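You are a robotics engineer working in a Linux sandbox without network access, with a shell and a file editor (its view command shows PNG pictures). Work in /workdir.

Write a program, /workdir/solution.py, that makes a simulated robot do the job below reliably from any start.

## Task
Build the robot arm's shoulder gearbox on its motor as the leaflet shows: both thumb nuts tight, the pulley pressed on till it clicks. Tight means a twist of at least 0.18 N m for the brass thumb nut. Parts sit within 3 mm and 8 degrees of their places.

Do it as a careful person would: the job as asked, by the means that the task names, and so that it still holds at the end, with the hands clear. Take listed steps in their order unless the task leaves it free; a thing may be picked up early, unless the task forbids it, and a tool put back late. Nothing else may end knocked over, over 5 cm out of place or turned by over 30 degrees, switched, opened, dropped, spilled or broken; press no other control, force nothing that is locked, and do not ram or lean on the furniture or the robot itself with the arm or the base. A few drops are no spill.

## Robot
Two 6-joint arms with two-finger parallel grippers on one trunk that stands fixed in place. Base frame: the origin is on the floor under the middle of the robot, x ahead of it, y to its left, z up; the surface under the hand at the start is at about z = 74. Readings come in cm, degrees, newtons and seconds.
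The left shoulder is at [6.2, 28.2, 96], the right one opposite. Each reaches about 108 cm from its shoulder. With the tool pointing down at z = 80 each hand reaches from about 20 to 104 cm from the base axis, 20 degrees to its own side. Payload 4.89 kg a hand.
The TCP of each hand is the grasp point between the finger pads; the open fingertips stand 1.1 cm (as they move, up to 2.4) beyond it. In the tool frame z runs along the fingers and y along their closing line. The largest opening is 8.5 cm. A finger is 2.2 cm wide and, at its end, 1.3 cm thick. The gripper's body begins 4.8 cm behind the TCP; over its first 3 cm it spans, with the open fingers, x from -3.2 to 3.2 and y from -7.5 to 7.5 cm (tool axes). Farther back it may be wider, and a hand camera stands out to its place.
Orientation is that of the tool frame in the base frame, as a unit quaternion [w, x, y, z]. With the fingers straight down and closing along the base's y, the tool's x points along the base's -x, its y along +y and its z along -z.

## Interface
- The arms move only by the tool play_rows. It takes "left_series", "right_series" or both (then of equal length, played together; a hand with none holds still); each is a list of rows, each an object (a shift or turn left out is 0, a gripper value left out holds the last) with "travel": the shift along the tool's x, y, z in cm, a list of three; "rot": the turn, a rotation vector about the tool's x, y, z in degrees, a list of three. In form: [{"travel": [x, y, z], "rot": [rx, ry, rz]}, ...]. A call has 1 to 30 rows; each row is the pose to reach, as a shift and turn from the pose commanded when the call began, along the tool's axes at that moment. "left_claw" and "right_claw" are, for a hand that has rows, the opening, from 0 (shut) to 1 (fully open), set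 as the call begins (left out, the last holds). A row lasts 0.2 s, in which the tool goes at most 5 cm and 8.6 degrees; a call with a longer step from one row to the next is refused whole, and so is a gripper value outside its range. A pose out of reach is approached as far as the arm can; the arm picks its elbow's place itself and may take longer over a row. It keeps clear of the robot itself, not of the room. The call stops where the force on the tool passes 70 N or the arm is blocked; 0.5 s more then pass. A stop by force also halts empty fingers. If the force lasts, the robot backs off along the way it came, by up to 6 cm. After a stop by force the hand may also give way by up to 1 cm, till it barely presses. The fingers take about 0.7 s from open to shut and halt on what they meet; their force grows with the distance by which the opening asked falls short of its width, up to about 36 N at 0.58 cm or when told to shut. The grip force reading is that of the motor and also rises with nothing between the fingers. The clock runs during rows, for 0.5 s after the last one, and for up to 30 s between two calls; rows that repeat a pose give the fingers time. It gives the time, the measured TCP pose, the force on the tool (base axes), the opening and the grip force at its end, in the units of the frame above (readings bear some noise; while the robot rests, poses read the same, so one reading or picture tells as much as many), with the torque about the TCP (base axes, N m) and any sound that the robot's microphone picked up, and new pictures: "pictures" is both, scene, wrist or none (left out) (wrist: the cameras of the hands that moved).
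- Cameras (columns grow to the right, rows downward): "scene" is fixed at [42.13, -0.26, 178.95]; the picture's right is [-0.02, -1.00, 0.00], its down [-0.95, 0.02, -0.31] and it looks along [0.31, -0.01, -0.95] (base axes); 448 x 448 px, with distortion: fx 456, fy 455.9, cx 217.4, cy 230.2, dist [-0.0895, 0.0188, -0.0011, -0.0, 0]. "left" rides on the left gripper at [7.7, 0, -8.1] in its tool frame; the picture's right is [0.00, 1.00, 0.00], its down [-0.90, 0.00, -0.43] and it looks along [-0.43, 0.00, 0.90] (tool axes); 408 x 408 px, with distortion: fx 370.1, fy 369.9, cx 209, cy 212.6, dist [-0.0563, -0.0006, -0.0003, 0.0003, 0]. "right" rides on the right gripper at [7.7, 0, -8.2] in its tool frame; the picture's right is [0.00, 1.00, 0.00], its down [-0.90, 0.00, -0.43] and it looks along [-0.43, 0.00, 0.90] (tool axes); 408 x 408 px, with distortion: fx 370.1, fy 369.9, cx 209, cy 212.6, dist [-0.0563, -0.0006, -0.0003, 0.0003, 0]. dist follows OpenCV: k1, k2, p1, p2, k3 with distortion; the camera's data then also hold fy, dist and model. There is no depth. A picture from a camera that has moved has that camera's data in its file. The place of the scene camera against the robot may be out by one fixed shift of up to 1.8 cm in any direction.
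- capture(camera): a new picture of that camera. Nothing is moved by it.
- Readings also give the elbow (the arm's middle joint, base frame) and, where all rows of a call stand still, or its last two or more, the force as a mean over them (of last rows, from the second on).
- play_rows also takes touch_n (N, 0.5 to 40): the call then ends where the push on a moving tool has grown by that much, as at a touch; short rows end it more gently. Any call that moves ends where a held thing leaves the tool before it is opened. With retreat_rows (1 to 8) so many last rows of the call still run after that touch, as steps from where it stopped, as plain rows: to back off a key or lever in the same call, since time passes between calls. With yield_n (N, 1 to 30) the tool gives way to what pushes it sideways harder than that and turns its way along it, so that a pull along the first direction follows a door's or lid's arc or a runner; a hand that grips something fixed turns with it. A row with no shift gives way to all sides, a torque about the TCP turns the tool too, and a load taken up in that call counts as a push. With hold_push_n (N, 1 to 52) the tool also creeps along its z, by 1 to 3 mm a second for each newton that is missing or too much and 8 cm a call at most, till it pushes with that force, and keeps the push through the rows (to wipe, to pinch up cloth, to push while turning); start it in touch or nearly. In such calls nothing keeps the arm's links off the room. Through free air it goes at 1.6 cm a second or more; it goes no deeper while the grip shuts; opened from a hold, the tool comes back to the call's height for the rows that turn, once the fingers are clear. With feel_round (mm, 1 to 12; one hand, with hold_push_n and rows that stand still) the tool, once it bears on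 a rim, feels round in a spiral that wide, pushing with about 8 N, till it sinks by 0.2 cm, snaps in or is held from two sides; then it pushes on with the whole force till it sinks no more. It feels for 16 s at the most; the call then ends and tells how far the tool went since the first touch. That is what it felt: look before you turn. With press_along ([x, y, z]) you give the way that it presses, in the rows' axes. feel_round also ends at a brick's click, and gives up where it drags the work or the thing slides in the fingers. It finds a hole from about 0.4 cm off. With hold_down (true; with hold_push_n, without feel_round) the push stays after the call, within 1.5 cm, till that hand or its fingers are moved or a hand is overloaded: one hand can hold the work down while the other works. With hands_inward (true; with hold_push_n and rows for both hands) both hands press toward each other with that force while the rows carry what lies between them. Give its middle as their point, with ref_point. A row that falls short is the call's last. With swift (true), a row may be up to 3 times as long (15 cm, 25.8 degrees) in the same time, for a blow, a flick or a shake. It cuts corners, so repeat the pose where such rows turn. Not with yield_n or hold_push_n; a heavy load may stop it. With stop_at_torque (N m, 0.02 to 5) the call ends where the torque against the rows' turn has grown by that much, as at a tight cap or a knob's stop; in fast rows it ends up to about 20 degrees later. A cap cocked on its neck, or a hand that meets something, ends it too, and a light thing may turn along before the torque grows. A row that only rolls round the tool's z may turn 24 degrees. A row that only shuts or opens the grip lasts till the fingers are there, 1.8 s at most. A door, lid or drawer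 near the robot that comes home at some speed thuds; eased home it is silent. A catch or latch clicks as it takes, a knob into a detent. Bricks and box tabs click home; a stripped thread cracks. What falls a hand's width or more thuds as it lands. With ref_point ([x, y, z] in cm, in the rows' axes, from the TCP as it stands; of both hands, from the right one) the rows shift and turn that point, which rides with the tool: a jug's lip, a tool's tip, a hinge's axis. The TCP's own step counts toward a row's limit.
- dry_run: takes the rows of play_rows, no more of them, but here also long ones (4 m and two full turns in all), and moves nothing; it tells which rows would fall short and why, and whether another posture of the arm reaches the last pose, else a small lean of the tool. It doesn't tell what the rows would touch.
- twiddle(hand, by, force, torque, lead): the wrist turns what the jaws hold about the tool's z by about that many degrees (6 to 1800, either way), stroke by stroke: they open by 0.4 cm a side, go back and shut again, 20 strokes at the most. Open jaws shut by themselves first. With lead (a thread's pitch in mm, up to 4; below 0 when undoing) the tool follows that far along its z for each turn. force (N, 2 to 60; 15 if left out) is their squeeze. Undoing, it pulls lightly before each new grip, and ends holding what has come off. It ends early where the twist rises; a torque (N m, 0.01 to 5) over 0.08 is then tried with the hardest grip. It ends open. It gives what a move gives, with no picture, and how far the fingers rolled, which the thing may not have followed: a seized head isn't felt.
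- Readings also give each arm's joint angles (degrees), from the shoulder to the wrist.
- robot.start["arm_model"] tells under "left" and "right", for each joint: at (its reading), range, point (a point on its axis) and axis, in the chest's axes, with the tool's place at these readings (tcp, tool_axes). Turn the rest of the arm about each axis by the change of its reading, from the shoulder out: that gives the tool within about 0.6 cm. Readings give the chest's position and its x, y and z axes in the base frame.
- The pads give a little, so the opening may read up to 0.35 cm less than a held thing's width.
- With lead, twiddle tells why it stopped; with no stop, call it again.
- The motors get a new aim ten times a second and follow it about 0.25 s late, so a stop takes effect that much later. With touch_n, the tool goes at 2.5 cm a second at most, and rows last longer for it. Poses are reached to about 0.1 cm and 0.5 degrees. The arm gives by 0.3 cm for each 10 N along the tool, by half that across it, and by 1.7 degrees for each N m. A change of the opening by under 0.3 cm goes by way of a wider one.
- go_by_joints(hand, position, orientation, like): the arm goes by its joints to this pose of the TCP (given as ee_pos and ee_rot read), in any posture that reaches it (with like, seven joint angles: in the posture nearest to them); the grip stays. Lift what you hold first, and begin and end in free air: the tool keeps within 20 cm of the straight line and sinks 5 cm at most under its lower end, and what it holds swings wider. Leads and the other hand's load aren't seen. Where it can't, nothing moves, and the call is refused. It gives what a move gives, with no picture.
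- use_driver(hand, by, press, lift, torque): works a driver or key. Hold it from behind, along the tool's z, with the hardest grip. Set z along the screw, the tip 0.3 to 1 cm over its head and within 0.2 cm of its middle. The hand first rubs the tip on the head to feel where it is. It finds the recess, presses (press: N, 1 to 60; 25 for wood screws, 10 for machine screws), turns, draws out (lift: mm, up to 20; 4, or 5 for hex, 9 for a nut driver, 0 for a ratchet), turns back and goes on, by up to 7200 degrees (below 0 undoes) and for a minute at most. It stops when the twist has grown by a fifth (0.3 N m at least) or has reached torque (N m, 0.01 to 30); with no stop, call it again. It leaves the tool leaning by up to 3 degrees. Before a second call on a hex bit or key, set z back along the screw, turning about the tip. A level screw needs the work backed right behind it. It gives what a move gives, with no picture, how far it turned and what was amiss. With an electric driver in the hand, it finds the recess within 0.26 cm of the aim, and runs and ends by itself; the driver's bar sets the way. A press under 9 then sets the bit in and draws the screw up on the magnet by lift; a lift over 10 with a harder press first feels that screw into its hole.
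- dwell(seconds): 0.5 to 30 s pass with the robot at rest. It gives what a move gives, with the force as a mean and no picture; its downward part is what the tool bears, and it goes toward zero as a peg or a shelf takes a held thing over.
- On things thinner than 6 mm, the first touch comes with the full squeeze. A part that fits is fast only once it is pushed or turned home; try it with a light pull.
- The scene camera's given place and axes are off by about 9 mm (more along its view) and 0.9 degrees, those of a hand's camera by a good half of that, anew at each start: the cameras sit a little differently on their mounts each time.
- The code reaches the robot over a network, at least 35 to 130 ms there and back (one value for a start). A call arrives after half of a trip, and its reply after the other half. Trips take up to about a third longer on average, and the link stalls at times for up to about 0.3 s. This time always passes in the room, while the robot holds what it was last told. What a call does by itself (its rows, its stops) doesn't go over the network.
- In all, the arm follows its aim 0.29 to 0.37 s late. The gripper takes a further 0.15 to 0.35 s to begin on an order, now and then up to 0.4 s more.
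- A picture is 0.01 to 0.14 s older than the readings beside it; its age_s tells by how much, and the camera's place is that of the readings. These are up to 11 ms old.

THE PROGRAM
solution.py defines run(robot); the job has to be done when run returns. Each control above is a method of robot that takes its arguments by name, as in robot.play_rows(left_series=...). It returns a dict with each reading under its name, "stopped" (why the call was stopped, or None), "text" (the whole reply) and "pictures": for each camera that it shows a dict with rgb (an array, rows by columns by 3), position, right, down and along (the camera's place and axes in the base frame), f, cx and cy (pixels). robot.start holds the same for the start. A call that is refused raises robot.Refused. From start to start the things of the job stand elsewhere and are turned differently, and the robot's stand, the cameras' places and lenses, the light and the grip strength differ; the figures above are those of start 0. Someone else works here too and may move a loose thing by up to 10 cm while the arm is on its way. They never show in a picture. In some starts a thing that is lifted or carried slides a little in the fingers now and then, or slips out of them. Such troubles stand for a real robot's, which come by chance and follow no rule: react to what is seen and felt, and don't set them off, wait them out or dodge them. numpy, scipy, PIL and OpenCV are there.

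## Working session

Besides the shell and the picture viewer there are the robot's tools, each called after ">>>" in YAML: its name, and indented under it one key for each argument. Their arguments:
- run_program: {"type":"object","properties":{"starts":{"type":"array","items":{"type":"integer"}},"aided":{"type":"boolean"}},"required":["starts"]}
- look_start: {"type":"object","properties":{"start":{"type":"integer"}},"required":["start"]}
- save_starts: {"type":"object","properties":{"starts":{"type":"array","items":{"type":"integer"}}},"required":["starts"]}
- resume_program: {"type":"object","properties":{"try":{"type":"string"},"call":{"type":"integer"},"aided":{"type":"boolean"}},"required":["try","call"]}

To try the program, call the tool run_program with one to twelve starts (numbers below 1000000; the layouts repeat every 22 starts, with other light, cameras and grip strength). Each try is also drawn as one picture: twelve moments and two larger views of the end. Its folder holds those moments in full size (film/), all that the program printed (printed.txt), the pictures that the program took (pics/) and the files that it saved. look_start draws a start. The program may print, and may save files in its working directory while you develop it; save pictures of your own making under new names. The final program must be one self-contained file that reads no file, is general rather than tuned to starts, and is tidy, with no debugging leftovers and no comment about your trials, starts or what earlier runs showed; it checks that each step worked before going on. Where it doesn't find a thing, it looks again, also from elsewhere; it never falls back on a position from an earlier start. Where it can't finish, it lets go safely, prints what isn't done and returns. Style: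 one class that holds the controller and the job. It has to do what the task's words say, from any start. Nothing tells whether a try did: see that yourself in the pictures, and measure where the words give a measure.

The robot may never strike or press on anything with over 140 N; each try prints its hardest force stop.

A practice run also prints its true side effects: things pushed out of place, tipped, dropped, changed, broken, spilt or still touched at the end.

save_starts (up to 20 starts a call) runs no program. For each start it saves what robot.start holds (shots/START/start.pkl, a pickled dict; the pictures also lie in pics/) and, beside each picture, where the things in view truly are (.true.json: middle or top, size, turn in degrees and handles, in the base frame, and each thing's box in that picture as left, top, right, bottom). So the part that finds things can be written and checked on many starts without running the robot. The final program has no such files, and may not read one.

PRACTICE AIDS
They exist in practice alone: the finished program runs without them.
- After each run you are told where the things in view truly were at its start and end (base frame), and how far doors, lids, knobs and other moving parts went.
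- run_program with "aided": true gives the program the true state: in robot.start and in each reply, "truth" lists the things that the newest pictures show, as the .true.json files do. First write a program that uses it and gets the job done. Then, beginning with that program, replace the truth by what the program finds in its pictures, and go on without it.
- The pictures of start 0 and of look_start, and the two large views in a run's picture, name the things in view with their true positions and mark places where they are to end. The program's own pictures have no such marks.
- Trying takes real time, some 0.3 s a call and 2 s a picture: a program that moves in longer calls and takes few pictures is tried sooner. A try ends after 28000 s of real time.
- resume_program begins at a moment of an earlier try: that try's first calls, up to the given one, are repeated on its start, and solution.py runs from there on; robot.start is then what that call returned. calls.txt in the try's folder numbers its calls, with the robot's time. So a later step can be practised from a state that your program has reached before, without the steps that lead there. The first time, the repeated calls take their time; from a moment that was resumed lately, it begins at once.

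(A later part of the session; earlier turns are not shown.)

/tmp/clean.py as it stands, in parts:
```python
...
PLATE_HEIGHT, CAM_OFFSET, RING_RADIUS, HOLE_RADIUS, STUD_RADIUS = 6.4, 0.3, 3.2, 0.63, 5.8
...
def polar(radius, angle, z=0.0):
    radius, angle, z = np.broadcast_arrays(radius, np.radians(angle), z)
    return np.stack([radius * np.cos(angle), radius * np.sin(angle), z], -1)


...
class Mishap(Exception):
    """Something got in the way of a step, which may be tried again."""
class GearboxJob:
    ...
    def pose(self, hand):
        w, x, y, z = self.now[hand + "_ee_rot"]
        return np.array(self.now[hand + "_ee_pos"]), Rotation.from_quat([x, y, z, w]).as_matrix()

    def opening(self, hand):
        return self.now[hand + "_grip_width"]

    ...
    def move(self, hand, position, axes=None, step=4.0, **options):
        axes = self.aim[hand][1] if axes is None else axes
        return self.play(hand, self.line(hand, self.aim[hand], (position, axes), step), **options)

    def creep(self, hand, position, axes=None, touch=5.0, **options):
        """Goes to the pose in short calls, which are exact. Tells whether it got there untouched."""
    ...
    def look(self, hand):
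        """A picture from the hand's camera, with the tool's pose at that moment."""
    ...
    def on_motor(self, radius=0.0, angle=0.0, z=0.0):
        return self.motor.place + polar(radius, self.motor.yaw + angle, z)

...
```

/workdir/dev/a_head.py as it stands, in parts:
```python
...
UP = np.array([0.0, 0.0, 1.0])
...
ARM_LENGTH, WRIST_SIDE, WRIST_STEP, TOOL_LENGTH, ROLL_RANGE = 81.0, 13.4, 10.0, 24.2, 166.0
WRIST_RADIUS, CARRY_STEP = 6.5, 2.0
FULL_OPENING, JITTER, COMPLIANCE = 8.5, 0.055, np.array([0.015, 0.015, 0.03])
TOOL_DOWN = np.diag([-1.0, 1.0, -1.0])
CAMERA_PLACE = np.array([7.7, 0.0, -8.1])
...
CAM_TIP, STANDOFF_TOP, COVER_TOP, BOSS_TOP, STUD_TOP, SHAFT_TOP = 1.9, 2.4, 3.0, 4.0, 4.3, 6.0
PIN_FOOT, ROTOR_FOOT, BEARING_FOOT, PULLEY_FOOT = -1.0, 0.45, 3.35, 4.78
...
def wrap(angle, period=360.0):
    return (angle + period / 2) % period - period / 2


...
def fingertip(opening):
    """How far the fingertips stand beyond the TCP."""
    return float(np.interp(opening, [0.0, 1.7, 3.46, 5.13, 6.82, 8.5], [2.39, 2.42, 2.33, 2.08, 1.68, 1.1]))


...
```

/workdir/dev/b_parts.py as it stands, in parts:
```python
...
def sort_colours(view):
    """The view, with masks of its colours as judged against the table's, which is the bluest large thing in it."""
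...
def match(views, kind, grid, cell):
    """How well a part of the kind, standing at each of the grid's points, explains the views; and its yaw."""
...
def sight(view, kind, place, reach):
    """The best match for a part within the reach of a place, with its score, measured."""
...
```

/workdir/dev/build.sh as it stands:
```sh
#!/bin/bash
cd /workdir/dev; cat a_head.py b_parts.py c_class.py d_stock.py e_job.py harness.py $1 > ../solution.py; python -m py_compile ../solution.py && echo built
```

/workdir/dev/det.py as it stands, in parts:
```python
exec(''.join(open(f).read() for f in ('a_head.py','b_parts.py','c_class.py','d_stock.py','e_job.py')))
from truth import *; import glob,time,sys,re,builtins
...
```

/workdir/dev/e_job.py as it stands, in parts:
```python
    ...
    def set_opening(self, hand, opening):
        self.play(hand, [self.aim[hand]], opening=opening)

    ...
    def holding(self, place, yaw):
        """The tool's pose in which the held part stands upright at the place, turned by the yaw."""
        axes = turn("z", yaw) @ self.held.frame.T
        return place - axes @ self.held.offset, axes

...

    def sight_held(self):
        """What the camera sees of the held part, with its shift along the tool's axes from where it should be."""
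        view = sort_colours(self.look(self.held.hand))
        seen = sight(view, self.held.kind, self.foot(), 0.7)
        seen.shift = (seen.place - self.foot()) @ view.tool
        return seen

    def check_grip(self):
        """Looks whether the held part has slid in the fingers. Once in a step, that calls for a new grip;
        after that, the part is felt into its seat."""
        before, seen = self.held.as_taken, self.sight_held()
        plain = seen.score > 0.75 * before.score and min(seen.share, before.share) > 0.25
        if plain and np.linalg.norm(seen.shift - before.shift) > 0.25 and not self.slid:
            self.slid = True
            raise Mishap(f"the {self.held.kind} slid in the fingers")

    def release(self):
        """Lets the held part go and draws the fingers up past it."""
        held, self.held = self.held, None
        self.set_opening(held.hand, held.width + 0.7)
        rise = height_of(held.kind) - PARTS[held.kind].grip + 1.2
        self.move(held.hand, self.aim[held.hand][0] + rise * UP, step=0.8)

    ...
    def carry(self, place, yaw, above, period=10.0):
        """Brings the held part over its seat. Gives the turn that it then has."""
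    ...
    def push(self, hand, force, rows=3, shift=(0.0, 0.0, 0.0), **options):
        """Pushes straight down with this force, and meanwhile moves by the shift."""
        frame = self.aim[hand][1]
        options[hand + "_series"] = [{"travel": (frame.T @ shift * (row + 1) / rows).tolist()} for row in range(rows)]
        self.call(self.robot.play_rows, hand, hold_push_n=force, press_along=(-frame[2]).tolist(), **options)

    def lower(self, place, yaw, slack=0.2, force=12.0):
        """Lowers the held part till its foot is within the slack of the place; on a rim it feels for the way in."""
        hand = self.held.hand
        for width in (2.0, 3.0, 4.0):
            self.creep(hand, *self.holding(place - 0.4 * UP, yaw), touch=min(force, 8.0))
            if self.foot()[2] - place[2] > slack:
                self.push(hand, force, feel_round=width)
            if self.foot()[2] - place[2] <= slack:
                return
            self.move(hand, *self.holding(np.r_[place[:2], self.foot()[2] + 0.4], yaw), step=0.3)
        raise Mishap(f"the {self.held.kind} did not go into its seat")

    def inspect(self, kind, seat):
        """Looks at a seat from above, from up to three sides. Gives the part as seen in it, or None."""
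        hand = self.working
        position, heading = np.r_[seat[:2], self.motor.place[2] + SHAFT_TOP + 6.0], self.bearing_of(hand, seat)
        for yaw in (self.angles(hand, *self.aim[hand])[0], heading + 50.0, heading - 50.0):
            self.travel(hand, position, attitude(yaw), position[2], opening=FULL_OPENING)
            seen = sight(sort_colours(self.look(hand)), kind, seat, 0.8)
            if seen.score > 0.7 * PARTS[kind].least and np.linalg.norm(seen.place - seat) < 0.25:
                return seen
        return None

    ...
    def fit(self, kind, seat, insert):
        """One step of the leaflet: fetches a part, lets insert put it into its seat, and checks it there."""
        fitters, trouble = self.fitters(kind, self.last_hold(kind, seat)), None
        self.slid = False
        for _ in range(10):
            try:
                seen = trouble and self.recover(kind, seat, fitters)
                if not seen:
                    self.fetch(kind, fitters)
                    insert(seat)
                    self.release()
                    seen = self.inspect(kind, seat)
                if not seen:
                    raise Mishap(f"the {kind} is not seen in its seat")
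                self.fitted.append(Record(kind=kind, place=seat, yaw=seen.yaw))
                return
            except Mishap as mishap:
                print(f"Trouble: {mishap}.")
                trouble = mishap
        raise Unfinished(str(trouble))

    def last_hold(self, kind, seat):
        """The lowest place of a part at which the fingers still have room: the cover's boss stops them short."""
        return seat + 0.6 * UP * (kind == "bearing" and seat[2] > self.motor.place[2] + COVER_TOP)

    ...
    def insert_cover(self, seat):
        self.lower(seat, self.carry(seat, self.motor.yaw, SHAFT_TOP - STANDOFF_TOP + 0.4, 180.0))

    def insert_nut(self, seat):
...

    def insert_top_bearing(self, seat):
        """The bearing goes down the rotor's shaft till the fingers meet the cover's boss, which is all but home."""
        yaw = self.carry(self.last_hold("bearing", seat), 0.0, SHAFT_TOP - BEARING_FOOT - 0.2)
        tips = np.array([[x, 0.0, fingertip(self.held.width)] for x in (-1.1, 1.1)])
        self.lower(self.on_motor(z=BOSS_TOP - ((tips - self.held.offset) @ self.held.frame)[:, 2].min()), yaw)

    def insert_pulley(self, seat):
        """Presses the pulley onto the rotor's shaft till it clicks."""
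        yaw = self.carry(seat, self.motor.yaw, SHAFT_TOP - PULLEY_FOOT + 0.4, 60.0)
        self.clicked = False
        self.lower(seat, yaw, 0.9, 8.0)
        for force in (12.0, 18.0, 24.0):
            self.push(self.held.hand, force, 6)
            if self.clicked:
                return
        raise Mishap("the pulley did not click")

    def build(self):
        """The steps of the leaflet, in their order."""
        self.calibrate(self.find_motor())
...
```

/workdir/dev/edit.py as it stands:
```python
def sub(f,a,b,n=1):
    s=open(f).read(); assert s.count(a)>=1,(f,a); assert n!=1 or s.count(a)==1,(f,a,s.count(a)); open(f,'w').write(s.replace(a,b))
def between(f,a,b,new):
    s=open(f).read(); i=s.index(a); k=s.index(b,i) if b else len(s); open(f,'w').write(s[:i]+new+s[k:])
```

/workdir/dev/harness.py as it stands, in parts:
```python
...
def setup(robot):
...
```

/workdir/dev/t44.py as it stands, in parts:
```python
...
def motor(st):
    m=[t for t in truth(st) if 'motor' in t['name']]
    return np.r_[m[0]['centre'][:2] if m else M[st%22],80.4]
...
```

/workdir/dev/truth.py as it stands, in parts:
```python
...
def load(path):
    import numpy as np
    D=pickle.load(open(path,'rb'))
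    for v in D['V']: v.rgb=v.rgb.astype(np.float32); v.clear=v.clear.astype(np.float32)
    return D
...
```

```bash
cd /workdir/runs; grep -h "^lowered .* bearing" 04[0-7]_start*/out.txt | awk 'NR%1==0' | cut -c1-120 | head -0; python - <<'E'
import glob,re
for f in sorted(glob.glob('/workdir/runs/0[34]*_start*/out.txt')):
    t=open(f).read()
    if 'FITTED nut 13' not in t: continue
    s=t[t.index('FITTED nut 13'):]
    s=s[:s.index('FITTED bearing')] if 'FITTED bearing' in s else s
    g=re.findall(r'gripped \d+ \S+ \[.*?\] (\S+)',s)
    l=re.findall(r'lowered \d+ bearing (\[.*?\]) (\[.*?\])',s)
    i=re.findall(r'inspect \d+ bearing \[.*?\] (\[.*?\])',s)
    print(f.split('/')[3],g[-1:],l,i[-1:],'feel',s.count('feel_round'))
E
```

```text
030_start122 [] [('[ 0.   -0.02 -0.05]', '[-0.1 -1.4  6.3]')] ['[ 0.   -0.03  0.  ]'] feel 0
030_start123 [] [('[ 0.03 -0.02  0.  ]', '[-0.7 -1.2  0.6]')] ['[ 0.03 -0.02  0.  ]'] feel 0
030_start124 [] [('[0.02 0.02 0.02]', '[-1.5 -0.5  6.6]')] ['[-0.02 -0.    0.  ]'] feel 0
030_start125 [] [('[ 0.   -0.02  0.03]', '[-2.1  0.2  7.3]')] ['[-0.06 -0.03  0.  ]'] feel 0
030_start126 [] [('[-0.01 -0.04  0.13]', '[-0.6  2.8  9.3]')] ['[-0.01 -0.03  0.  ]'] feel 0
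030_start127 [] [('[-0.09 -0.01  0.11]', '[2.  0.7 7.6]')] ['[-0.07  0.    0.  ]'] feel 1
030_start128 [] [('[-0.03 -0.    0.06]', '[-2.8 -0.1  6.5]')] ['[-0.   -0.04  0.  ]'] feel 0
030_start129 [] [('[0.03 0.02 0.  ]', '[-2.9 -0.2  7.3]')] ['[-0.01  0.01  0.  ]'] feel 0
030_start130 [] [('[ 0.   -0.01  0.12]', '[-1.1  0.4 -0.1]')] ['[ 0.01 -0.02  0.  ]'] feel 0
030_start131 [] [('[0.01 0.   0.1 ]', '[ 0.1 -0.3  0.6]')] ['[ 0. -0.  0.]'] feel 0
030_start133 [] [('[ 0.04 -0.01  0.12]', '[-0.1  0.5  1.6]')] ['[ 0.01 -0.01  0.  ]'] feel 0
030_start141 [] [('[0.01 0.07 0.19]', '[0.5 0.  0.9]')] ['[-0.02  0.04  0.  ]'] feel 1
031_start220 [] [('[0.06 0.06 0.09]', '[0.2 0.1 1.9]')] ['[-0.03  0.03  0.  ]'] feel 0
031_start221 [] [('[ 0.01 -0.03  0.14]', '[-0.3 -0.1 -0.2]')] ['[-0.07 -0.04  0.  ]'] feel 0
031_start222 [] [('[-0.01  0.01  0.13]', '[-2.   0.4  9.9]')] ['[-0.06  0.03  0.  ]'] feel 0
031_start223 [] [('[0.02 0.   0.08]', '[-0.7  0.2  1.2]')] ['[ 0.03 -0.01  0.  ]'] feel 0
031_start224 [] [('[0.04 0.03 0.02]', '[-1.3  0.3  6.2]')] ['[0.03 0.01 0.  ]'] feel 0
031_start225 [] [('[ 0.   -0.02  0.09]', '[ 0.8 -1.9  0.5]')] ['[ 0.04 -0.05  0.  ]'] feel 0
031_start226 [] [('[-0.12 -0.05 -0.  ]', '[ 0.4 -0.3  0.8]')] ['[-0.04 -0.03  0.  ]'] feel 1
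031_start227 [] [('[-0.06  0.01  0.04]', '[-0.7  0.5  1. ]')] ['[ 0.   -0.03  0.  ]'] feel 0
031_start228 [] [('[-0.    0.09  0.01]', '[0.5 1.1 1. ]')] ['[-0.08  0.05  0.  ]'] feel 0
031_start229 [] [('[ 0.03  0.02 -0.03]', '[-1.1 -0.5  5.6]')] ['[ 0.01 -0.02  0.  ]'] feel 0
031_start230 [] [('[-0.01  0.    0.11]', '[-0.9  0.   1.1]')] ['[-0.   -0.05  0.  ]'] feel 0
031_start231 [] [('[0.04 0.01 0.1 ]', '[ 1.1 -0.2  1.1]')] ['[ 0.04 -0.01  0.  ]'] feel 0
034_start130 ['22.9'] [('[ 0.02 -0.02  0.07]', '[ 0.4 -0.2  0.9]')] ['[ 0.03 -0.    0.  ]'] feel 0
034_start232 ['26.1'] [('[-0.07  0.02  0.15]', '[ 0.4 -0.1  2. ]')] ['[-0.09  0.01  0.  ]'] feel 0
034_start233 ['44.4'] [('[-0.01 -0.02  0.05]', '[ 0.1 -0.4  1.9]')] ['[-0.04 -0.05  0.  ]'] feel 0
034_start234 ['42.8'] [('[0.   0.06 0.1 ]', '[-0.5  0.1  1.2]')] ['[0.   0.01 0.  ]'] feel 0
034_start235 ['40.9'] [('[-0.04  0.03  0.08]', '[0.3 0.3 1.4]')] ['[-0.   -0.02  0.  ]'] feel 3
034_start237 ['39.6'] [('[ 0.02 -0.02  0.09]', '[-2.8 -0.2  8.1]')] ['[-0.01 -0.    0.  ]'] feel 0
034_start238 ['37.7'] [('[-0.1  -0.01  0.07]', '[-0.7  0.6  1.5]')] ['[-0.02 -0.05  0.  ]'] feel 0
034_start239 ['27.9'] [('[-0.01 -0.01  0.07]', '[-0.7 -0.4  0.9]')] ['[-0.01  0.    0.  ]'] feel 0
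034_start241 ['22.7'] [('[ 0.04 -0.06  0.03]', '[-1.6  1.8  6.5]')] ['[-0.06 -0.03  0.  ]'] feel 0
034_start243 ['40.7'] [('[-0.2  -0.02  0.18]', '[0.6 0.3 2. ]')] ['[-0.08 -0.03  0.  ]'] feel 4
036_start236 ['24.5'] [('[0.   0.   0.05]', '[0.  0.4 0.9]')] ['[ 0.04 -0.04  0.  ]'] feel 0
036_start240 ['21.9'] [('[-0.06 -0.02 -0.04]', '[-4.3  0.   6.3]')] ['[-0.06 -0.06  0.  ]'] feel 0
036_start244 ['31.9'] [('[-0.13 -0.05  0.19]', '[0.9 0.2 1.7]')] ['[-0.   -0.09  0.  ]'] feel 1
036_start245 ['32.5'] [('[-0.    0.03  0.12]', '[ 0.2 -0.9  0.4]')] ['[0.02 0.01 0.  ]'] feel 0
036_start246 ['33.9'] [('[-0.01 -0.   -0.06]', '[-2.1  0.1  7. ]')] ['[0.   0.02 0.  ]'] feel 0
036_start247 ['32.8'] [('[-0.    0.01 -0.  ]', '[-1.   0.3  0.4]')] ['[-0.02 -0.01  0.  ]'] feel 0
036_start248 ['28.6'] [('[-0.01 -0.02 -0.  ]', '[-1.7  1.1  7.1]')] ['[-0.03 -0.03  0.  ]'] feel 0
036_start250 ['43.7'] [('[-0.03 -0.    0.01]', '[-0.5 -1.5  0.7]')] ['[0.04 0.01 0.  ]'] feel 0
036_start251 ['32.6'] [('[-0.01  0.06  0.08]', '[-0.8  0.5  0.3]')] ['[0.01 0.02 0.  ]'] feel 0
036_start252 ['23.7'] [('[-0.03  0.01  0.07]', '[-0.3  0.6  0.4]')] ['[-0.04  0.01  0.  ]'] feel 0
036_start253 ['21.5'] [('[ 0.01 -0.04  0.28]', '[-2.2  0.4 11.2]'), ('[0.   0.03 0.02]', '[-2.3  1.2  7.9]')] ['[-0.05  0.03  0.  ]'] feel 0
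045_start1013 ['22.2'] [('[ 0.   -0.06  0.04]', '[-1.  -0.5  0.5]')] ['[ 0.01 -0.1   0.  ]'] feel 0
045_start1038 ['35.0'] [('[ 0.02 -0.03  0.08]', '[-0.2  0.4 -0.2]')] ['[ 0.02 -0.04  0.  ]'] feel 0
045_start1039 ['33.8'] [('[-0.   -0.    0.07]', '[0.  1.2 1.7]')] ['[-0.02 -0.06  0.  ]'] feel 0
045_start1053 ['24.4'] [('[-0.   -0.01  0.06]', '[0.  0.4 0.6]')] ['[ 0.03 -0.01  0.  ]'] feel 0
045_start1061 ['22.3'] [('[-0.05 -0.02  0.06]', '[ 0.2  0.5 -0.3]')] ['[-0.01 -0.04  0.  ]'] feel 0
045_start1074 ['19.3'] [('[-0.01  0.08  0.06]', '[0.1 3.2 5.1]')] ['[-0.02 -0.05  0.  ]'] feel 0
045_start1082 ['30.6'] [('[-0.03 -0.02  0.08]', '[-1.3  0.3  7.9]')] ['[-0.04 -0.02  0.  ]'] feel 0
045_start1088 ['40.0'] [('[-0.03 -0.03  0.1 ]', '[-0.3  0.1  0.8]')] ['[-0.02 -0.02  0.  ]'] feel 0
045_start1090 ['40.0'] [('[ 0.02 -0.04  0.1 ]', '[ 0.  -0.2 -0.2]')] ['[-0.02 -0.05  0.  ]'] feel 0
045_start1111 ['26.8'] [('[-0.02 -0.02  0.07]', '[0.3 0.1 1. ]')] ['[-0.04 -0.05  0.  ]'] feel 0
045_start1116 ['28.9'] [('[ 0.01 -0.05  0.06]', '[-3.6 -1.5  7.8]')] ['[-0.02 -0.07  0.  ]'] feel 0
045_start249 ['23.0'] [('[-0.02 -0.03  0.1 ]', '[-0.1 -0.5  0.3]')] ['[-0.   -0.04  0.  ]'] feel 0
047_start312 ['34.1'] [('[-0.16  0.06  0.08]', '[-0.6 -2.5  8.4]')] ['[-0.07 -0.03  0.  ]'] feel 1
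047_start313 ['25.7'] [('[-0.02 -0.    0.08]', '[-0.6 -0.1  0.4]')] ['[0.07 0.03 0.  ]'] feel 0
047_start314 ['26.7'] [('[-0.03  0.01  0.05]', '[0.2 0.1 0.7]')] ['[ 0.02 -0.    0.  ]'] feel 0
047_start316 ['25.9'] [('[-0.09 -0.03  0.07]', '[-2.7  2.1  7.8]')] ['[-0.01 -0.01  0.  ]'] feel 1
047_start317 ['24.2'] [('[0.01 0.04 0.07]', '[-0.7 -0.4  0.2]')] ['[ 0.07 -0.03  0.  ]'] feel 0
047_start318 ['23.0'] [('[-0.04 -0.05  0.05]', '[ 0.1 -0.4  0.2]')] ['[-0.01 -0.07  0.  ]'] feel 0
047_start319 ['30.9'] [('[-0.12 -0.02  0.08]', '[3.6 5.  7.8]')] ['[-0.05  0.01  0.  ]'] feel 1
047_start321 ['24.1'] [('[ 0.   -0.01  0.16]', '[-1.9 -1.3 11.1]')] ['[0.06 0.22 0.  ]'] feel 0
047_start331 ['43.9'] [('[ 0.   -0.05  0.09]', '[-0.8  0.3  0.5]')] ['[ 0.03 -0.06  0.  ]'] feel 0
047_start353 ['19.7'] [('[-0.06 -0.08  0.06]', '[ 0.2 -2.4  6.4]')] ['[-0.04 -0.08  0.  ]'] feel 0
```

```bash
cd /workdir/dev; python t45.py | cut -c1-230; grep -l "resume\|state" x*.py; grep -n "pickle.loads\|b64" x*.py | cut -c1-150
```

```text
== bearing 83 felt 0 failed 0
== disc 83 felt 10 failed 0
    047_start315 ['T83.82', 'F2(-0.11,0.2,-0.79)', 'T83.16', 'F3(-0.21,0.11,-0.53)'] lowered 138 disc [-0.13 0.14 -0.08] [-0.6 0.6 0.5] [-60.36 -
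== pin 582 felt 19 failed 0
    029_start121 ['T84.55', 'F2(-0.08,0.0,-0.08)', 'F3(-0.07,0.07,-0.28)'] lowered 259 pin [-0.02 0.02 -0.03] [-1.3 -3.2 8.3] [28.6 0.0
    031_start223 ['T86.53', 'F2(0.04,0.06,-0.41)', 'T86.00', 'F3(-0.08,-0.3,-1.79)'] lowered 236 pin [ 0.01 -0.52 -0.17] [ 0.8 -0.4 1.2] [90.08 0
    036_start246 ['F2(-0.19,0.06,-1.23)', 'T85.09', 'F3(0.04,-0.06,-0.91)'] lowered 301 pin [ 0.02 0.03 -0.07] [-0.5 -0.3 1.3] [30.02 -0
    045_start249 ['F2(0.07,-0.05,-0.55)', 'T85.76', 'F3(0.06,-0.52,-1.7)'] lowered 189 pin [ 0.02 -0.69 -0.23] [ 0.1 -0.8 0.5] [90. 0.1
== rotor 86 felt 9 failed 3
    029_start111 ['T86.13', 'F2(0.04,0.05,0.0)', 'T86.12', 'F3(-0.21,0.08,0.02)', 'T86.10', 'F4(-0.19,0.05,0.02)'] Trouble: the rotor did not go into its seat.
    030_start122 ['T86.24', 'F2(-0.06,0.04,0.0)', 'T86.23', 'F3(-0.15,-0.02,0.02)', 'F4(-0.16,0.01,0.02)'] Trouble: the rotor did not go into its seat.
    036_start244 ['T88.44', 'F2(0.24,0.06,-0.77)', 'T87.62', 'F3(0.18,0.04,-0.13)', 'T87.45', 'F4(0.08,0.05,-0.2)'] Trouble: the rotor did not go into its seat.
== cover 94 felt 13 failed 13
    029_start120 ['T87.85', 'F2(-0.18,-0.19,-0.83)', 'F3(-0.17,-0.12,-0.09)', 'F4(-0.41,-0.07,-0.04)'] Trouble: the cover did not go into its seat.
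    036_start240 ['T87.77', 'F2(-0.04,0.17,-0.02)', 'T87.73', 'F3(-0.02,-0.26,-0.01)', 'T87.73', 'F4(0.13,0.06,-0.01)'] Trouble: the cover did not go into its seat.
    045_start1039 ['T88.06', 'F2(0.44,0.3,-0.91)', 'T87.55', 'F3(0.37,0.3,-0.49)', 'T87.41', 'F4(-0.18,-0.06,-1.27)'] lowered 496 cover [-0.09 -0.02 0.09] [-0.4 0.9 0.6] [18.17 2
== nut 159 felt 2 failed 0
== bearing2 82 felt 12 failed 2
    029_start116 ['T87.10', 'F2(-0.11,0.07,0.01)'] lowered 528 bearing [-0.05 0.09 0.08] [ 1.9 -0.5 1.6] [-20.1
    030_start141 ['T87.20', 'F2(-0.02,0.02,0.0)'] lowered 716 bearing [0.01 0.07 0.19] [0.5 0. 0.9] [-10.56 -0
    034_start243 ['T86.86', 'F2(-0.17,0.01,0.01)', 'T86.88', 'F3(0.06,-0.04,0.01)', 'T86.87', 'F4(-0.12,-0.05,0.02)'] Trouble: the bearing did not go into its seat.
    047_start312 ['T87.26', 'F2(-0.21,0.06,-0.4)'] lowered 569 bearing [-0.16 0.06 0.08] [-0.6 -2.5 8.4] [-17.2
== pulley 81 felt 3 failed 0
x6.py
```

```bash
cd /workdir/dev; python - <<'E'
import glob,re,collections,numpy as np
R=collections.defaultdict(list)
for r in ('030','031','034','036','045','047'):
  for d in sorted(glob.glob(f'../runs/{r}_start*')):
    last=None
    for l in open(d+'/out.txt'):
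        m=re.match(r'inspect \d+ (\w+) \[.*?\] \[(.*?)\] (\S+) (\S+) (\S+)',l)
        if m: last=(round(float(np.linalg.norm(np.array(m[2].split(),float))),2),d[8:],m[4],m[5])
        if l.startswith('FITTED'): R[l.split()[1]+('2' if l.split()[2]=='14' else '')].append(last)
for k,v in R.items():
    v.sort(); print(k,len(v),[x[0] for x in v[-12:]],v[-2:])
E
cat x6.py | head -40
```

```text
bearing 71 [0.06, 0.06, 0.06, 0.07, 0.07, 0.07, 0.07, 0.08, 0.08, 0.09, 0.12, 0.13] [(0.12, '047_start319', '0.98', '0.97'), (0.13, '030_start125', '0.96', '0.89')]
disc 71 [0.09, 0.09, 0.09, 0.09, 0.11, 0.11, 0.11, 0.12, 0.12, 0.12, 0.13, 0.13] [(0.13, '030_start133', '0.9', '0.83'), (0.13, '031_start229', '0.92', '0.82')]
pin 497 [0.09, 0.1, 0.1, 0.1, 0.1, 0.1, 0.1, 0.1, 0.11, 0.11, 0.11, 0.11] [(0.11, '045_start1088', '1.0', '0.88'), (0.11, '045_start1111', '1.0', '0.75')]
rotor 71 [0.05, 0.05, 0.05, 0.05, 0.06, 0.06, 0.06, 0.06, 0.06, 0.06, 0.06, 0.07] [(0.06, '047_start353', '0.87', '0.69'), (0.07, '045_start1013', '0.87', '0.69')]
cover 70 [0.08, 0.08, 0.09, 0.09, 0.09, 0.09, 0.1, 0.1, 0.1, 0.11, 0.11, 0.11] [(0.11, '047_start312', '0.79', '0.79'), (0.11, '047_start315', '0.77', '0.71')]
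nut 135 [0.08, 0.08, 0.08, 0.08, 0.08, 0.08, 0.09, 0.09, 0.09, 0.09, 0.1, 0.12] [(0.1, '047_start353', '1.0', '0.9'), (0.12, '030_start125', '1.0', '0.88')]
bearing2 67 [0.08, 0.08, 0.08, 0.08, 0.08, 0.09, 0.09, 0.09, 0.09, 0.09, 0.1, 0.23] [(0.1, '045_start1013', '0.61', '0.67'), (0.23, '047_start321', '0.7', '0.75')]
pulley 67 [0.05, 0.05, 0.06, 0.06, 0.06, 0.06, 0.06, 0.07, 0.07, 0.07, 0.07, 0.09] [(0.07, '036_start251', '0.73', '0.7'), (0.09, '030_start141', '0.76', '0.72')]
STATE='/workdir/runs/016_start0/s5.pkl'
def experiment(j):
    j.cruise=93.0
    j.look('right')
    seat=j.on_motor(0,0,0.5)
    j.fetch('rotor',seat); save(j,'s6')
    P=np.array([72,12,100.])
    j.travel('left',*j.holding(P,0),100)
    for lean,d in ((-65,20),(-85,18),(-105,18),(-115,17)):
        pos,ax=j.facing('right',P+0.5*UP,d,55,lean); print(pos,j.arm_state('right',pos,ax))
        j.travel('right',pos,ax,97,opening=8.5); j.look('right'); print(j.foot(),j.now['right_joint angles'])
```

```bash
cd /workdir/dev; python - <<'E'
from edit import *
f='e_job.py'
# B: the cover's turn in the fingers
between(f,'    def sight_held(self):','    def release(self):','''    def sight_held(self):
        """What the camera sees of the held part, with its shift along the tool's axes from where it should be,
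        and its turn against the tool."""
        view = sort_colours(self.look(self.held.hand))
        seen = sight(view, self.held.kind, self.foot(), 0.7)
        seen.shift = (seen.place - self.foot()) @ view.tool
        seen.twist = seen.yaw - np.degrees(np.arctan2(view.tool[1, 1], view.tool[0, 1]))
        return seen

    def check_grip(self):
        """Looks whether the held part has slid, or the cover has turned, in the fingers. Once in a step,
        that calls for a new grip; after that, touch tells whether the part goes into its seat."""
        before, seen = self.held.as_taken, self.sight_held()
        plain = seen.score > 0.75 * before.score and min(seen.share, before.share) > 0.25
        turned = self.held.kind == "cover" and abs(wrap(seen.twist - before.twist, 180.0)) > 1.5
        if plain and (turned or np.linalg.norm(seen.shift - before.shift) > 0.25) and not self.slid:
            self.slid = True
            raise Mishap(f"the {self.held.kind} slid in the fingers")

''')
# D: no sideways return once the part has begun to go in
between(f,'    def lower(self, place, yaw','    def inspect(self','''    def lower(self, place, yaw, slack=0.2, force=12.0, spirals=SPIRALS):
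        """Lowers the held part till its foot is within the slack of the place; on a rim it feels for the way in."""
        hand = self.held.hand
        self.creep(hand, *self.holding(place - 0.4 * UP, yaw), touch=min(force, 8.0))
        for width in spirals:
            rim = self.foot()[2]
            if rim - place[2] > slack:
                self.push(hand, force, feel_round=width)
            foot = self.foot()
            if foot[2] - place[2] <= slack:
                return
            if rim - foot[2] > 0.2:  # it has begun to go in, and a move back would drag the motor along
                place = np.r_[foot[:2], place[2]]
            self.move(hand, *self.holding(np.r_[place[:2], foot[2] + 0.4], yaw), step=0.3)
            self.creep(hand, *self.holding(place - 0.4 * UP, yaw), touch=min(force, 8.0))
        if self.foot()[2] - place[2] > slack:
            raise Mishap(f"the {self.held.kind} did not go into its seat")

''')
sub(f,'np.linalg.norm(seen.place - seat) < 0.25','np.linalg.norm(seen.place - seat) < 0.2')
sub(f,'''        self.lower(seat, self.carry(seat, self.motor.yaw, SHAFT_TOP - STANDOFF_TOP + 0.4, 180.0))
''','''        """The cover goes over the shaft and both studs at once. Feeling round would lever the rotor out."""
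        self.lower(seat, self.carry(seat, self.motor.yaw, SHAFT_TOP - STANDOFF_TOP + 0.4, 180.0), spirals=())
''')
# A
sub(f,'''                self.fitted.append(Record(kind=kind, place=seat, yaw=seen.yaw))
''','''                self.fitted.append(Record(kind=kind, place=seat, yaw=seen.yaw))
                self.parts = [part for part in self.parts if np.linalg.norm((part.place - seat)[:2]) > 1.5]
''')
# C
between(f,'    def insert_top_bearing(self','    def insert_pulley(self','''    def insert_top_bearing(self, seat):
        """The bearing goes down the rotor's shaft till the fingers meet the cover's boss, which is all but home.
        They then feel for it just over its seat: if it is there, it stands on the boss's rim."""
        hand, width = self.held.hand, self.held.width
        yaw = self.carry(self.last_hold("bearing", seat), 0.0, SHAFT_TOP - BEARING_FOOT - 0.2)
        tips = np.array([[x, 0.0, fingertip(width)] for x in (-1.1, 1.1)])
        lowest = self.on_motor(z=BOSS_TOP - ((tips - self.held.offset) @ self.held.frame)[:, 2].min())
        self.creep(hand, *self.holding(lowest - 0.4 * UP, yaw), touch=6.0)
        for spiral in SPIRALS:
            self.set_opening(hand, width + 0.7)
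            self.creep(hand, *self.holding(lowest + 0.9 * UP, yaw))
            self.set_opening(hand, width - 0.35)
            if self.opening(hand) < width - 0.17:
                return
            self.set_opening(hand, 0.0)
            self.push(hand, 9.0, feel_round=spiral)
        raise Mishap("the bearing did not go into its seat")

''')
sub('a_head.py','WRIST_RADIUS, CARRY_STEP = 6.5, 2.0\n','WRIST_RADIUS, CARRY_STEP = 6.5, 2.0\nSPIRALS = (2.0, 3.0, 4.0)  # how widely a part is felt into its seat, in mm\n')
E
grep -n "def setbacks_at" -A3 d_stock.py; cat det.py | head -40
```

```text
147:    def setbacks_at(self, place, first=0):
148-        """How often a look or a grip has failed near the place."""
149-        return sum(np.linalg.norm(place - other) < 1.5 for other in self.setbacks[first:])
150-
exec(''.join(open(f).read() for f in ('a_head.py','b_parts.py','c_class.py','d_stock.py','e_job.py')))
from truth import *; import glob,time,sys,re,builtins
from mont import mont
np.set_printoptions(precision=2,suppress=True,linewidth=200)
def prep(v):
    v.rgb=v.rgb.astype(np.float32); GearboxJob.place_camera(v,v.state['mount'][v.hand]); GearboxJob.mask_fingers(v); return sort_colours(v)
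def surveys(folder):
    """groups of 8 survey views"""
    V=views(folder); out=[]; i=0
    d=[np.linalg.norm(GearboxJob and (v.position[2]-74)/v.axes[2,2]) for v in V]
    while i+8<=len(V):
        if i>=18 and all(34<x<38.5 for x in d[i:i+8]) and len({v.hand for v in V[i:i+4]})==1: out.append(V[i:i+8]); i+=8
        else: i+=1
    return out
def job_for(folder,v):
    st=int(folder.split('start')[1].split('/')[0])
    class R: start=pickle.load(open(f'/workdir/shots/{st%22}/start.pkl','rb'))
    j=GearboxJob(R); S=v.state; j.motor=S['motor']; j.mount=S['mount']; j.fitted=S['fitted']; j.block=S['block']; j.table_z=j.motor.place[2]-PLATE_HEIGHT
    return st,j
def crop(v,p,r=45):
    x,y=project(v,p).astype(int)
    if not (0<x<408 and 0<y<408): return None
    return np.pad(v.rgb.astype(np.uint8),((r,r),(r,r),(0,0)))[y:y+2*r,x:x+2*r,::-1]
```

```bash
cd /workdir/dev; cat > mkstate.py <<'E'
# usage: mkstate.py run n  -> prints a STATE literal
import sys,pickle,glob,base64
from types import SimpleNamespace
d,n=sys.argv[1],int(sys.argv[2]); S=None
for name in sorted(glob.glob(f'../runs/{d}/views*.pkl')):
    f=open(name,'rb')
    while True:
        try: v=pickle.load(f)
        except EOFError: break
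        if v.n<=n: S=v.state; at=v.n
st=pickle.load(open('/workdir/shots/%d/start.pkl'%(int(d.split('start')[1])%22),'rb'))
S['arm_model']=st['arm_model']; S['chest']=st['chest position']
print('# state at',at)
print('STATE=%r'%base64.b64encode(pickle.dumps(S)))
print('''
import base64
def run(robot):
    S=pickle.loads(base64.b64decode(STATE))
    robot.start.setdefault('arm_model',S['arm_model']); robot.start.setdefault('chest position',S['chest'])
    j=setup(robot)
    for k in ('motor','mount','held','parts','fitted','block'): setattr(j,k,S[k])
    j.table_z=j.motor.place[2]-PLATE_HEIGHT; j.fixtures=np.zeros((0,3))
    if j.held: j.working=j.held.hand
    try: experiment(j)
    except Exception: print(traceback.format_exc())
''')
E
python mkstate.py 047_start321 566 > s321.py; head -c 200 s321.py; echo
cat > x16_body.py <<'E'
def experiment(j):
    rng=np.random.default_rng(5); seat=j.on_motor(z=BEARING_FOOT); held=j.held; hand=held.hand; true=held.offset.copy()
    F=j.pose(hand)[1]@held.frame; yaw=np.degrees(np.arctan2(F[1,0],F[0,0])); motor=j.motor.place.copy()
    def tell():
        for t in j.now.get('truth',[]):
            if any(w in t['name'] for w in ('bearing','motor','rotor')): print('   truth',t['name'],t.get('centre'))
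    def carry(place,y,above,period=10.):
        j.creep(hand,*j.holding(place+above*UP,yaw)); return yaw
    j.carry=carry; j.robot.verbose=True
    for trial in range(9):
        d=np.zeros(3) if trial==0 else polar([0,.1,.1,.15,.15,.2,.2,.25,.25][trial],rng.uniform(0,360))
        print('TRIAL',trial,d)
        if trial:
            def carry(place,y,above,period=10.):
                j.motor.place=motor+d
                j.creep(hand,*j.holding(np.r_[j.motor.place[:2],motor[2]+4.5],yaw)); return yaw
            j.carry=carry
        try:
            j.insert_top_bearing(seat); j.motor.place=motor; j.robot.verbose=False
            j.release()
        except Mishap as m:
            print('Trouble',m); j.motor.place=motor; j.robot.verbose=False
            if j.held: j.release()
        seen=j.inspect('bearing',seat); tell(); print('RESULT',trial,bool(seen))
        j.held=held; pose=j.holding(np.r_[motor[:2],motor[2]+3.65],yaw); j.held=None
        j.move(hand,pose[0]+3*UP,pose[1],opening=2.9); j.set_opening(hand,2.9); j.creep(hand,*pose); j.set_opening(hand,0.0)
        held.width=j.opening(hand); j.held=held; print('regripped',held.width)
        j.creep(hand,pose[0]+(0.15+0.85)*UP,pose[1]); j.robot.verbose=True
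        held.offset=true-pose[1].T@UP*0.3
    j.release()
E
cat s321.py x16_body.py > x16.py; ./build.sh x16.py
```

```text
# state at 566
STATE=b'gASVLEcAAAAAAAB9lCiMBW1vdG9ylIwFdHlwZXOUjA9TaW1wbGVOYW1lc3BhY2WUk5QpUpR9lCiMBXBsYWNllIwWbnVtcHkuX2NvcmUubXVsdGlhcnJheZSMDF9yZWNvbnN0cnVjdJSTlIwFbnVtcHmUjAduZGFycmF5lJOUSwCFlEMBY
built
```

>>> resume_program:
  try: "047_start321"
  call: 566
  aided: true

```text
start 321: the program ran to its end; ended at 1741 s after 338 calls; force stops 0; side effects: none; picture: runs/048_start321/film.png
truly, at the start (base frame, cm): steel bearing middle [92.6, -10.2, 74.6], turned 105.0 degrees; steel bearing middle [66.7, 18.3, 74.6], turned -109.0 degrees; orange lobed disc middle [64.2, -9.1, 74.6], turned -86.0 degrees; steel ring pin middle [69.1, -32.9, 75.7], turned -176.0 degrees; steel ring pin middle [88.3, -31.9, 75.7], turned -89.0 degrees; steel ring pin middle [93.7, -16.5, 75.7], turned 121.0 degrees; steel ring pin middle [83.8, -16.4, 75.7], turned 97.0 degrees; steel ring pin middle [69.3, -18.2, 75.7], turned 139.0 degrees; steel ring pin middle [65.1, -3.9, 75.7], turned 63.0 degrees; steel ring pin middle [85.0, -33.4, 75.7], turned 63.0 degrees; teal output rotor middle [66.7, 24.6, 76.8], turned -117.0 degrees; white gearbox cover middle [82.8, 15.7, 74.8], turned 166.0 degrees; brass thumb nut middle [63.7, 7.0, 74.7], turned 150.0 degrees; brass thumb nut middle [92.6, -4.3, 74.7], turned 167.0 degrees; white timing pulley middle [86.2, -22.2, 74.9], turned 81.0 degrees; shoulder motor middle [81.0, 0.0, 79.3], turned -90.0 degrees
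truly, at the end (base frame, cm): steel bearing middle [92.6, -10.2, 74.6], turned 105.0 degrees; steel bearing middle [81.0, -0.3, 81.0], turned -166.0 degrees; orange lobed disc middle [81.0, -0.2, 81.0], turned -75.0 degrees; steel ring pin middle [69.1, -32.9, 75.7], turned -176.0 degrees; steel ring pin middle [88.3, -31.9, 75.7], turned -89.0 degrees; steel ring pin middle [94.0, -17.7, 74.6], turned -167.0 degrees; steel ring pin middle [83.8, -16.4, 75.7], turned 97.0 degrees; steel ring pin middle [69.3, -18.2, 75.7], turned 139.0 degrees; steel ring pin middle [65.1, -3.9, 75.7], turned 63.0 degrees; steel ring pin middle [85.0, -33.4, 75.7], turned 63.0 degrees; teal output rotor middle [81.0, 0.0, 83.5], turned -134.0 degrees; white gearbox cover middle [81.1, 0.1, 83.7], turned 90.0 degrees; brass thumb nut middle [72.1, 1.5, 74.7], turned 149.0 degrees; brass thumb nut middle [93.1, -4.6, 74.7], turned 159.0 degrees; white timing pulley middle [86.2, -22.2, 74.9], turned 81.0 degrees; shoulder motor middle [81.0, 0.0, 79.3], turned -90.0 degrees
Trouble the bearing slipped out of the fingers
Trouble the bearing did not go into its seat
Trouble the bearing did not go into its seat
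Trouble the bearing did not go into its seat
Trouble the bearing did not go into its seat
Trouble the bearing did not go into its seat
Trouble the bearing did not go into its seat
Trouble the bearing did not go into its seat
Trouble the bearing did not go into its seat
```

```bash
cd /workdir/runs/048_start321; cut -c1-220 out.txt | head -50; sed -n 120,135p calls.txt; sed -n 120,135p ../047_start321/calls.txt
```

```text
TRIAL 0 [0. 0. 0.]
   #1 t=971.4 play_rows r {'touch_n': 5.0} pos=[80.87, -0.09, 91.89] F=[-0.4, 0.6, 0.3] w=0.0 | 
Trouble the bearing slipped out of the fingers
release 1 bearing [80.83 -0.07 89.  ]
inspect 5 bearing [80.98  0.01 83.73] [-0.37 -0.27  0.  ] -0.0 0.0 0.25
inspect 7 bearing [80.98  0.01 83.73] [-0.16 -0.13  0.  ] -0.0 0.0 0.31
inspect 9 bearing [80.98  0.01 83.73] [-0.37  0.45  0.  ] 0.0 0.0 0.28
   truth steel bearing [92.6, -10.2, 74.6]
   truth steel bearing [81.0, -0.2, 81.0]
   truth teal output rotor [81.0, 0.0, 83.5]
   truth shoulder motor [81.0, 0.0, 79.3]
RESULT 0 False
regripped 1.21
TRIAL 1 [ 0.03 -0.09  0.  ]
   #21 t=1001.4 play_rows r {'touch_n': 5.0} pos=[81.06, -0.13, 88.03] F=[-0.4, 0.4, -0.8] w=1.21 | 
   #22 t=1002.7 play_rows r {'touch_n': 6.0} pos=[81.09, -0.09, 87.64] F=[0.1, -0.2, -0.5] w=1.21 | 
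   #23 t=1004.0 play_rows r {'touch_n': 6.0} pos=[81.09, -0.09, 87.19] F=[0.2, 1.3, -0.1] w=1.21 | 
   #24 t=1005.3 play_rows r {'touch_n': 6.0} pos=[81.03, -0.06, 86.97] F=[0.1, 1.3, 3.5] w=1.21 | 
   #25 t=1006.8 play_rows r {'touch_n': 6.0} pos=[81.07, -0.07, 86.98] F=[0.6, 0.9, 0.2] w=1.21 | stopped in row 3 (right hand): TOUCH
   #26 t=1007.9 play_rows r {'right_claw': 0.22470588235294117} pos=[81.07, -0.07, 86.98] F=[0.1, -1.0, 0.8] w=1.92 | 
   #27 t=1009.0 play_rows r {'touch_n': 5.0} pos=[81.05, -0.06, 87.31] F=[-0.9, 0.1, 0.0] w=1.92 | 
   #28 t=1010.1 play_rows r {'touch_n': 5.0} pos=[81.07, -0.06, 87.68] F=[0.3, -0.1, -0.4] w=1.92 | 
   #29 t=1011.4 play_rows r {'right_claw': 0.1011764705882353} pos=[81.08, -0.05, 87.69] F=[0.6, 0.0, -0.6] w=1.2 | 
   #30 t=1012.7 play_rows r {'right_claw': 0.0} pos=[81.08, -0.05, 87.69] F=[-0.5, 0.1, 0.2] w=1.2 | 
   #31 t=1030.0 play_rows r {'hold_push_n': 9.0, 'feel_round': 2.0} pos=[81.0, -0.14, 87.49] F=[2.1, 3.0, 6.5] w=1.2 | the right tool went since the first touch: [-0.05, -0.08, -0.2]
   #32 t=1032.2 play_rows r {'right_claw': 0.22470588235294117} pos=[80.99, -0.14, 87.5] F=[0.1, 0.7, -0.2] w=1.88 | 
   #33 t=1033.3 play_rows r {'touch_n': 5.0} pos=[81.02, -0.09, 87.2] F=[-0.4, 0.1, 0.1] w=1.88 | 
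   #34 t=1034.6 play_rows r {'right_claw': 0.1011764705882353} pos=[81.02, -0.08, 87.2] F=[-0.5, -0.3, -0.3] w=1.21 | 
   #35 t=1036.0 play_rows r {'right_claw': 0.0} pos=[81.02, -0.08, 87.2] F=[0.3, -0.6, 0.9] w=1.21 | 
   #36 t=1053.3 play_rows r {'hold_push_n': 9.0, 'feel_round': 3.0} pos=[81.04, 0.06, 86.97] F=[2.1, -0.8, 5.7] w=1.21 | the right tool went since the first touch: [0.02, 0.12, -0.21]
   #37 t=1055.0 play_rows r {'right_claw': 0.22470588235294117} pos=[81.04, 0.05, 86.98] F=[0.1, -0.3, -0.9] w=1.91 | 
   #38 t=1056.1 play_rows r {'touch_n': 5.0} pos=[80.98, 0.01, 86.9] F=[0.2, -0.3, 2.3] w=1.91 | 
   #39 t=1057.8 play_rows r {'touch_n': 5.0} pos=[80.98, -0.16, 87.77] F=[1.2, -0.4, 0.1] w=1.91 | 
   #40 t=1059.5 play_rows r {'right_claw': 0.1011764705882353} pos=[80.98, -0.16, 87.78] F=[-0.2, 0.4, 0.1] w=1.22 | 
   #41 t=1060.7 play_rows r {'right_claw': 0.0} pos=[81.02, -0.17, 87.78] F=[0.8, -0.1, -1.2] w=1.22 | 
   #42 t=1078.0 play_rows r {'hold_push_n': 9.0, 'feel_round': 4.0} pos=[81.34, 0.02, 87.47] F=[-4.9, -0.1, 8.7] w=1.16 | the right tool went since the first touch: [0.33, 0.13, -0.28]
Trouble the bearing did not go into its seat
release 42 bearing [81.29  0.04 84.28]
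inspect 47 bearing [80.98  0.01 83.73] [-0.23 -0.28  0.  ] 0.0 0.0 0.42
inspect 49 bearing [80.98  0.01 83.73] [-0.16 -0.47  0.  ] -0.0 0.0 0.44
inspect 51 bearing [80.98  0.01 83.73] [-0.55  0.16  0.  ] 0.0 0.0 0.36
   truth steel bearing [92.6, -10.2, 74.6]
   truth steel bearing [81.0, -0.2, 81.0]
   truth teal output rotor [81.0, 0.0, 83.5]
   truth shoulder motor [81.0, 0.0, 79.3]
RESULT 1 False
regripped 1.18
TRIAL 2 [ 0.04 -0.09  0.  ]
   #63 t=1109.0 play_rows r {'touch_n': 5.0} pos=[81.09, -0.12, 88.0] F=[-0.6, 0.1, -1.8] w=1.18 | 
   #64 t=1110.3 play_rows r {'touch_n': 6.0} pos=[81.08, -0.07, 87.62] F=[-0.2, 1.8, -0.6] w=1.18 | 
120 236.4 s play_rows
121 237.5 s play_rows
122 238.4 s play_rows
123 241.1 s play_rows
124 242.0 s play_rows
125 243.7 s play_rows
126 245.0 s play_rows
127 246.4 s play_rows
128 248.3 s play_rows
129 249.2 s play_rows
130 251.2 s play_rows
131 255.3 s play_rows
132 256.2 s play_rows
133 258.0 s play_rows
134 259.3 s play_rows
135 260.6 s play_rows
120 236.4 s play_rows
121 237.6 s play_rows
122 238.5 s play_rows
123 241.2 s play_rows
124 242.1 s play_rows
125 243.8 s play_rows
126 245.1 s play_rows
127 246.4 s play_rows
128 248.4 s play_rows
129 249.3 s play_rows
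130 251.2 s play_rows
131 255.4 s play_rows
132 256.3 s play_rows
133 258.0 s play_rows
134 259.4 s play_rows
135 260.7 s play_rows
```

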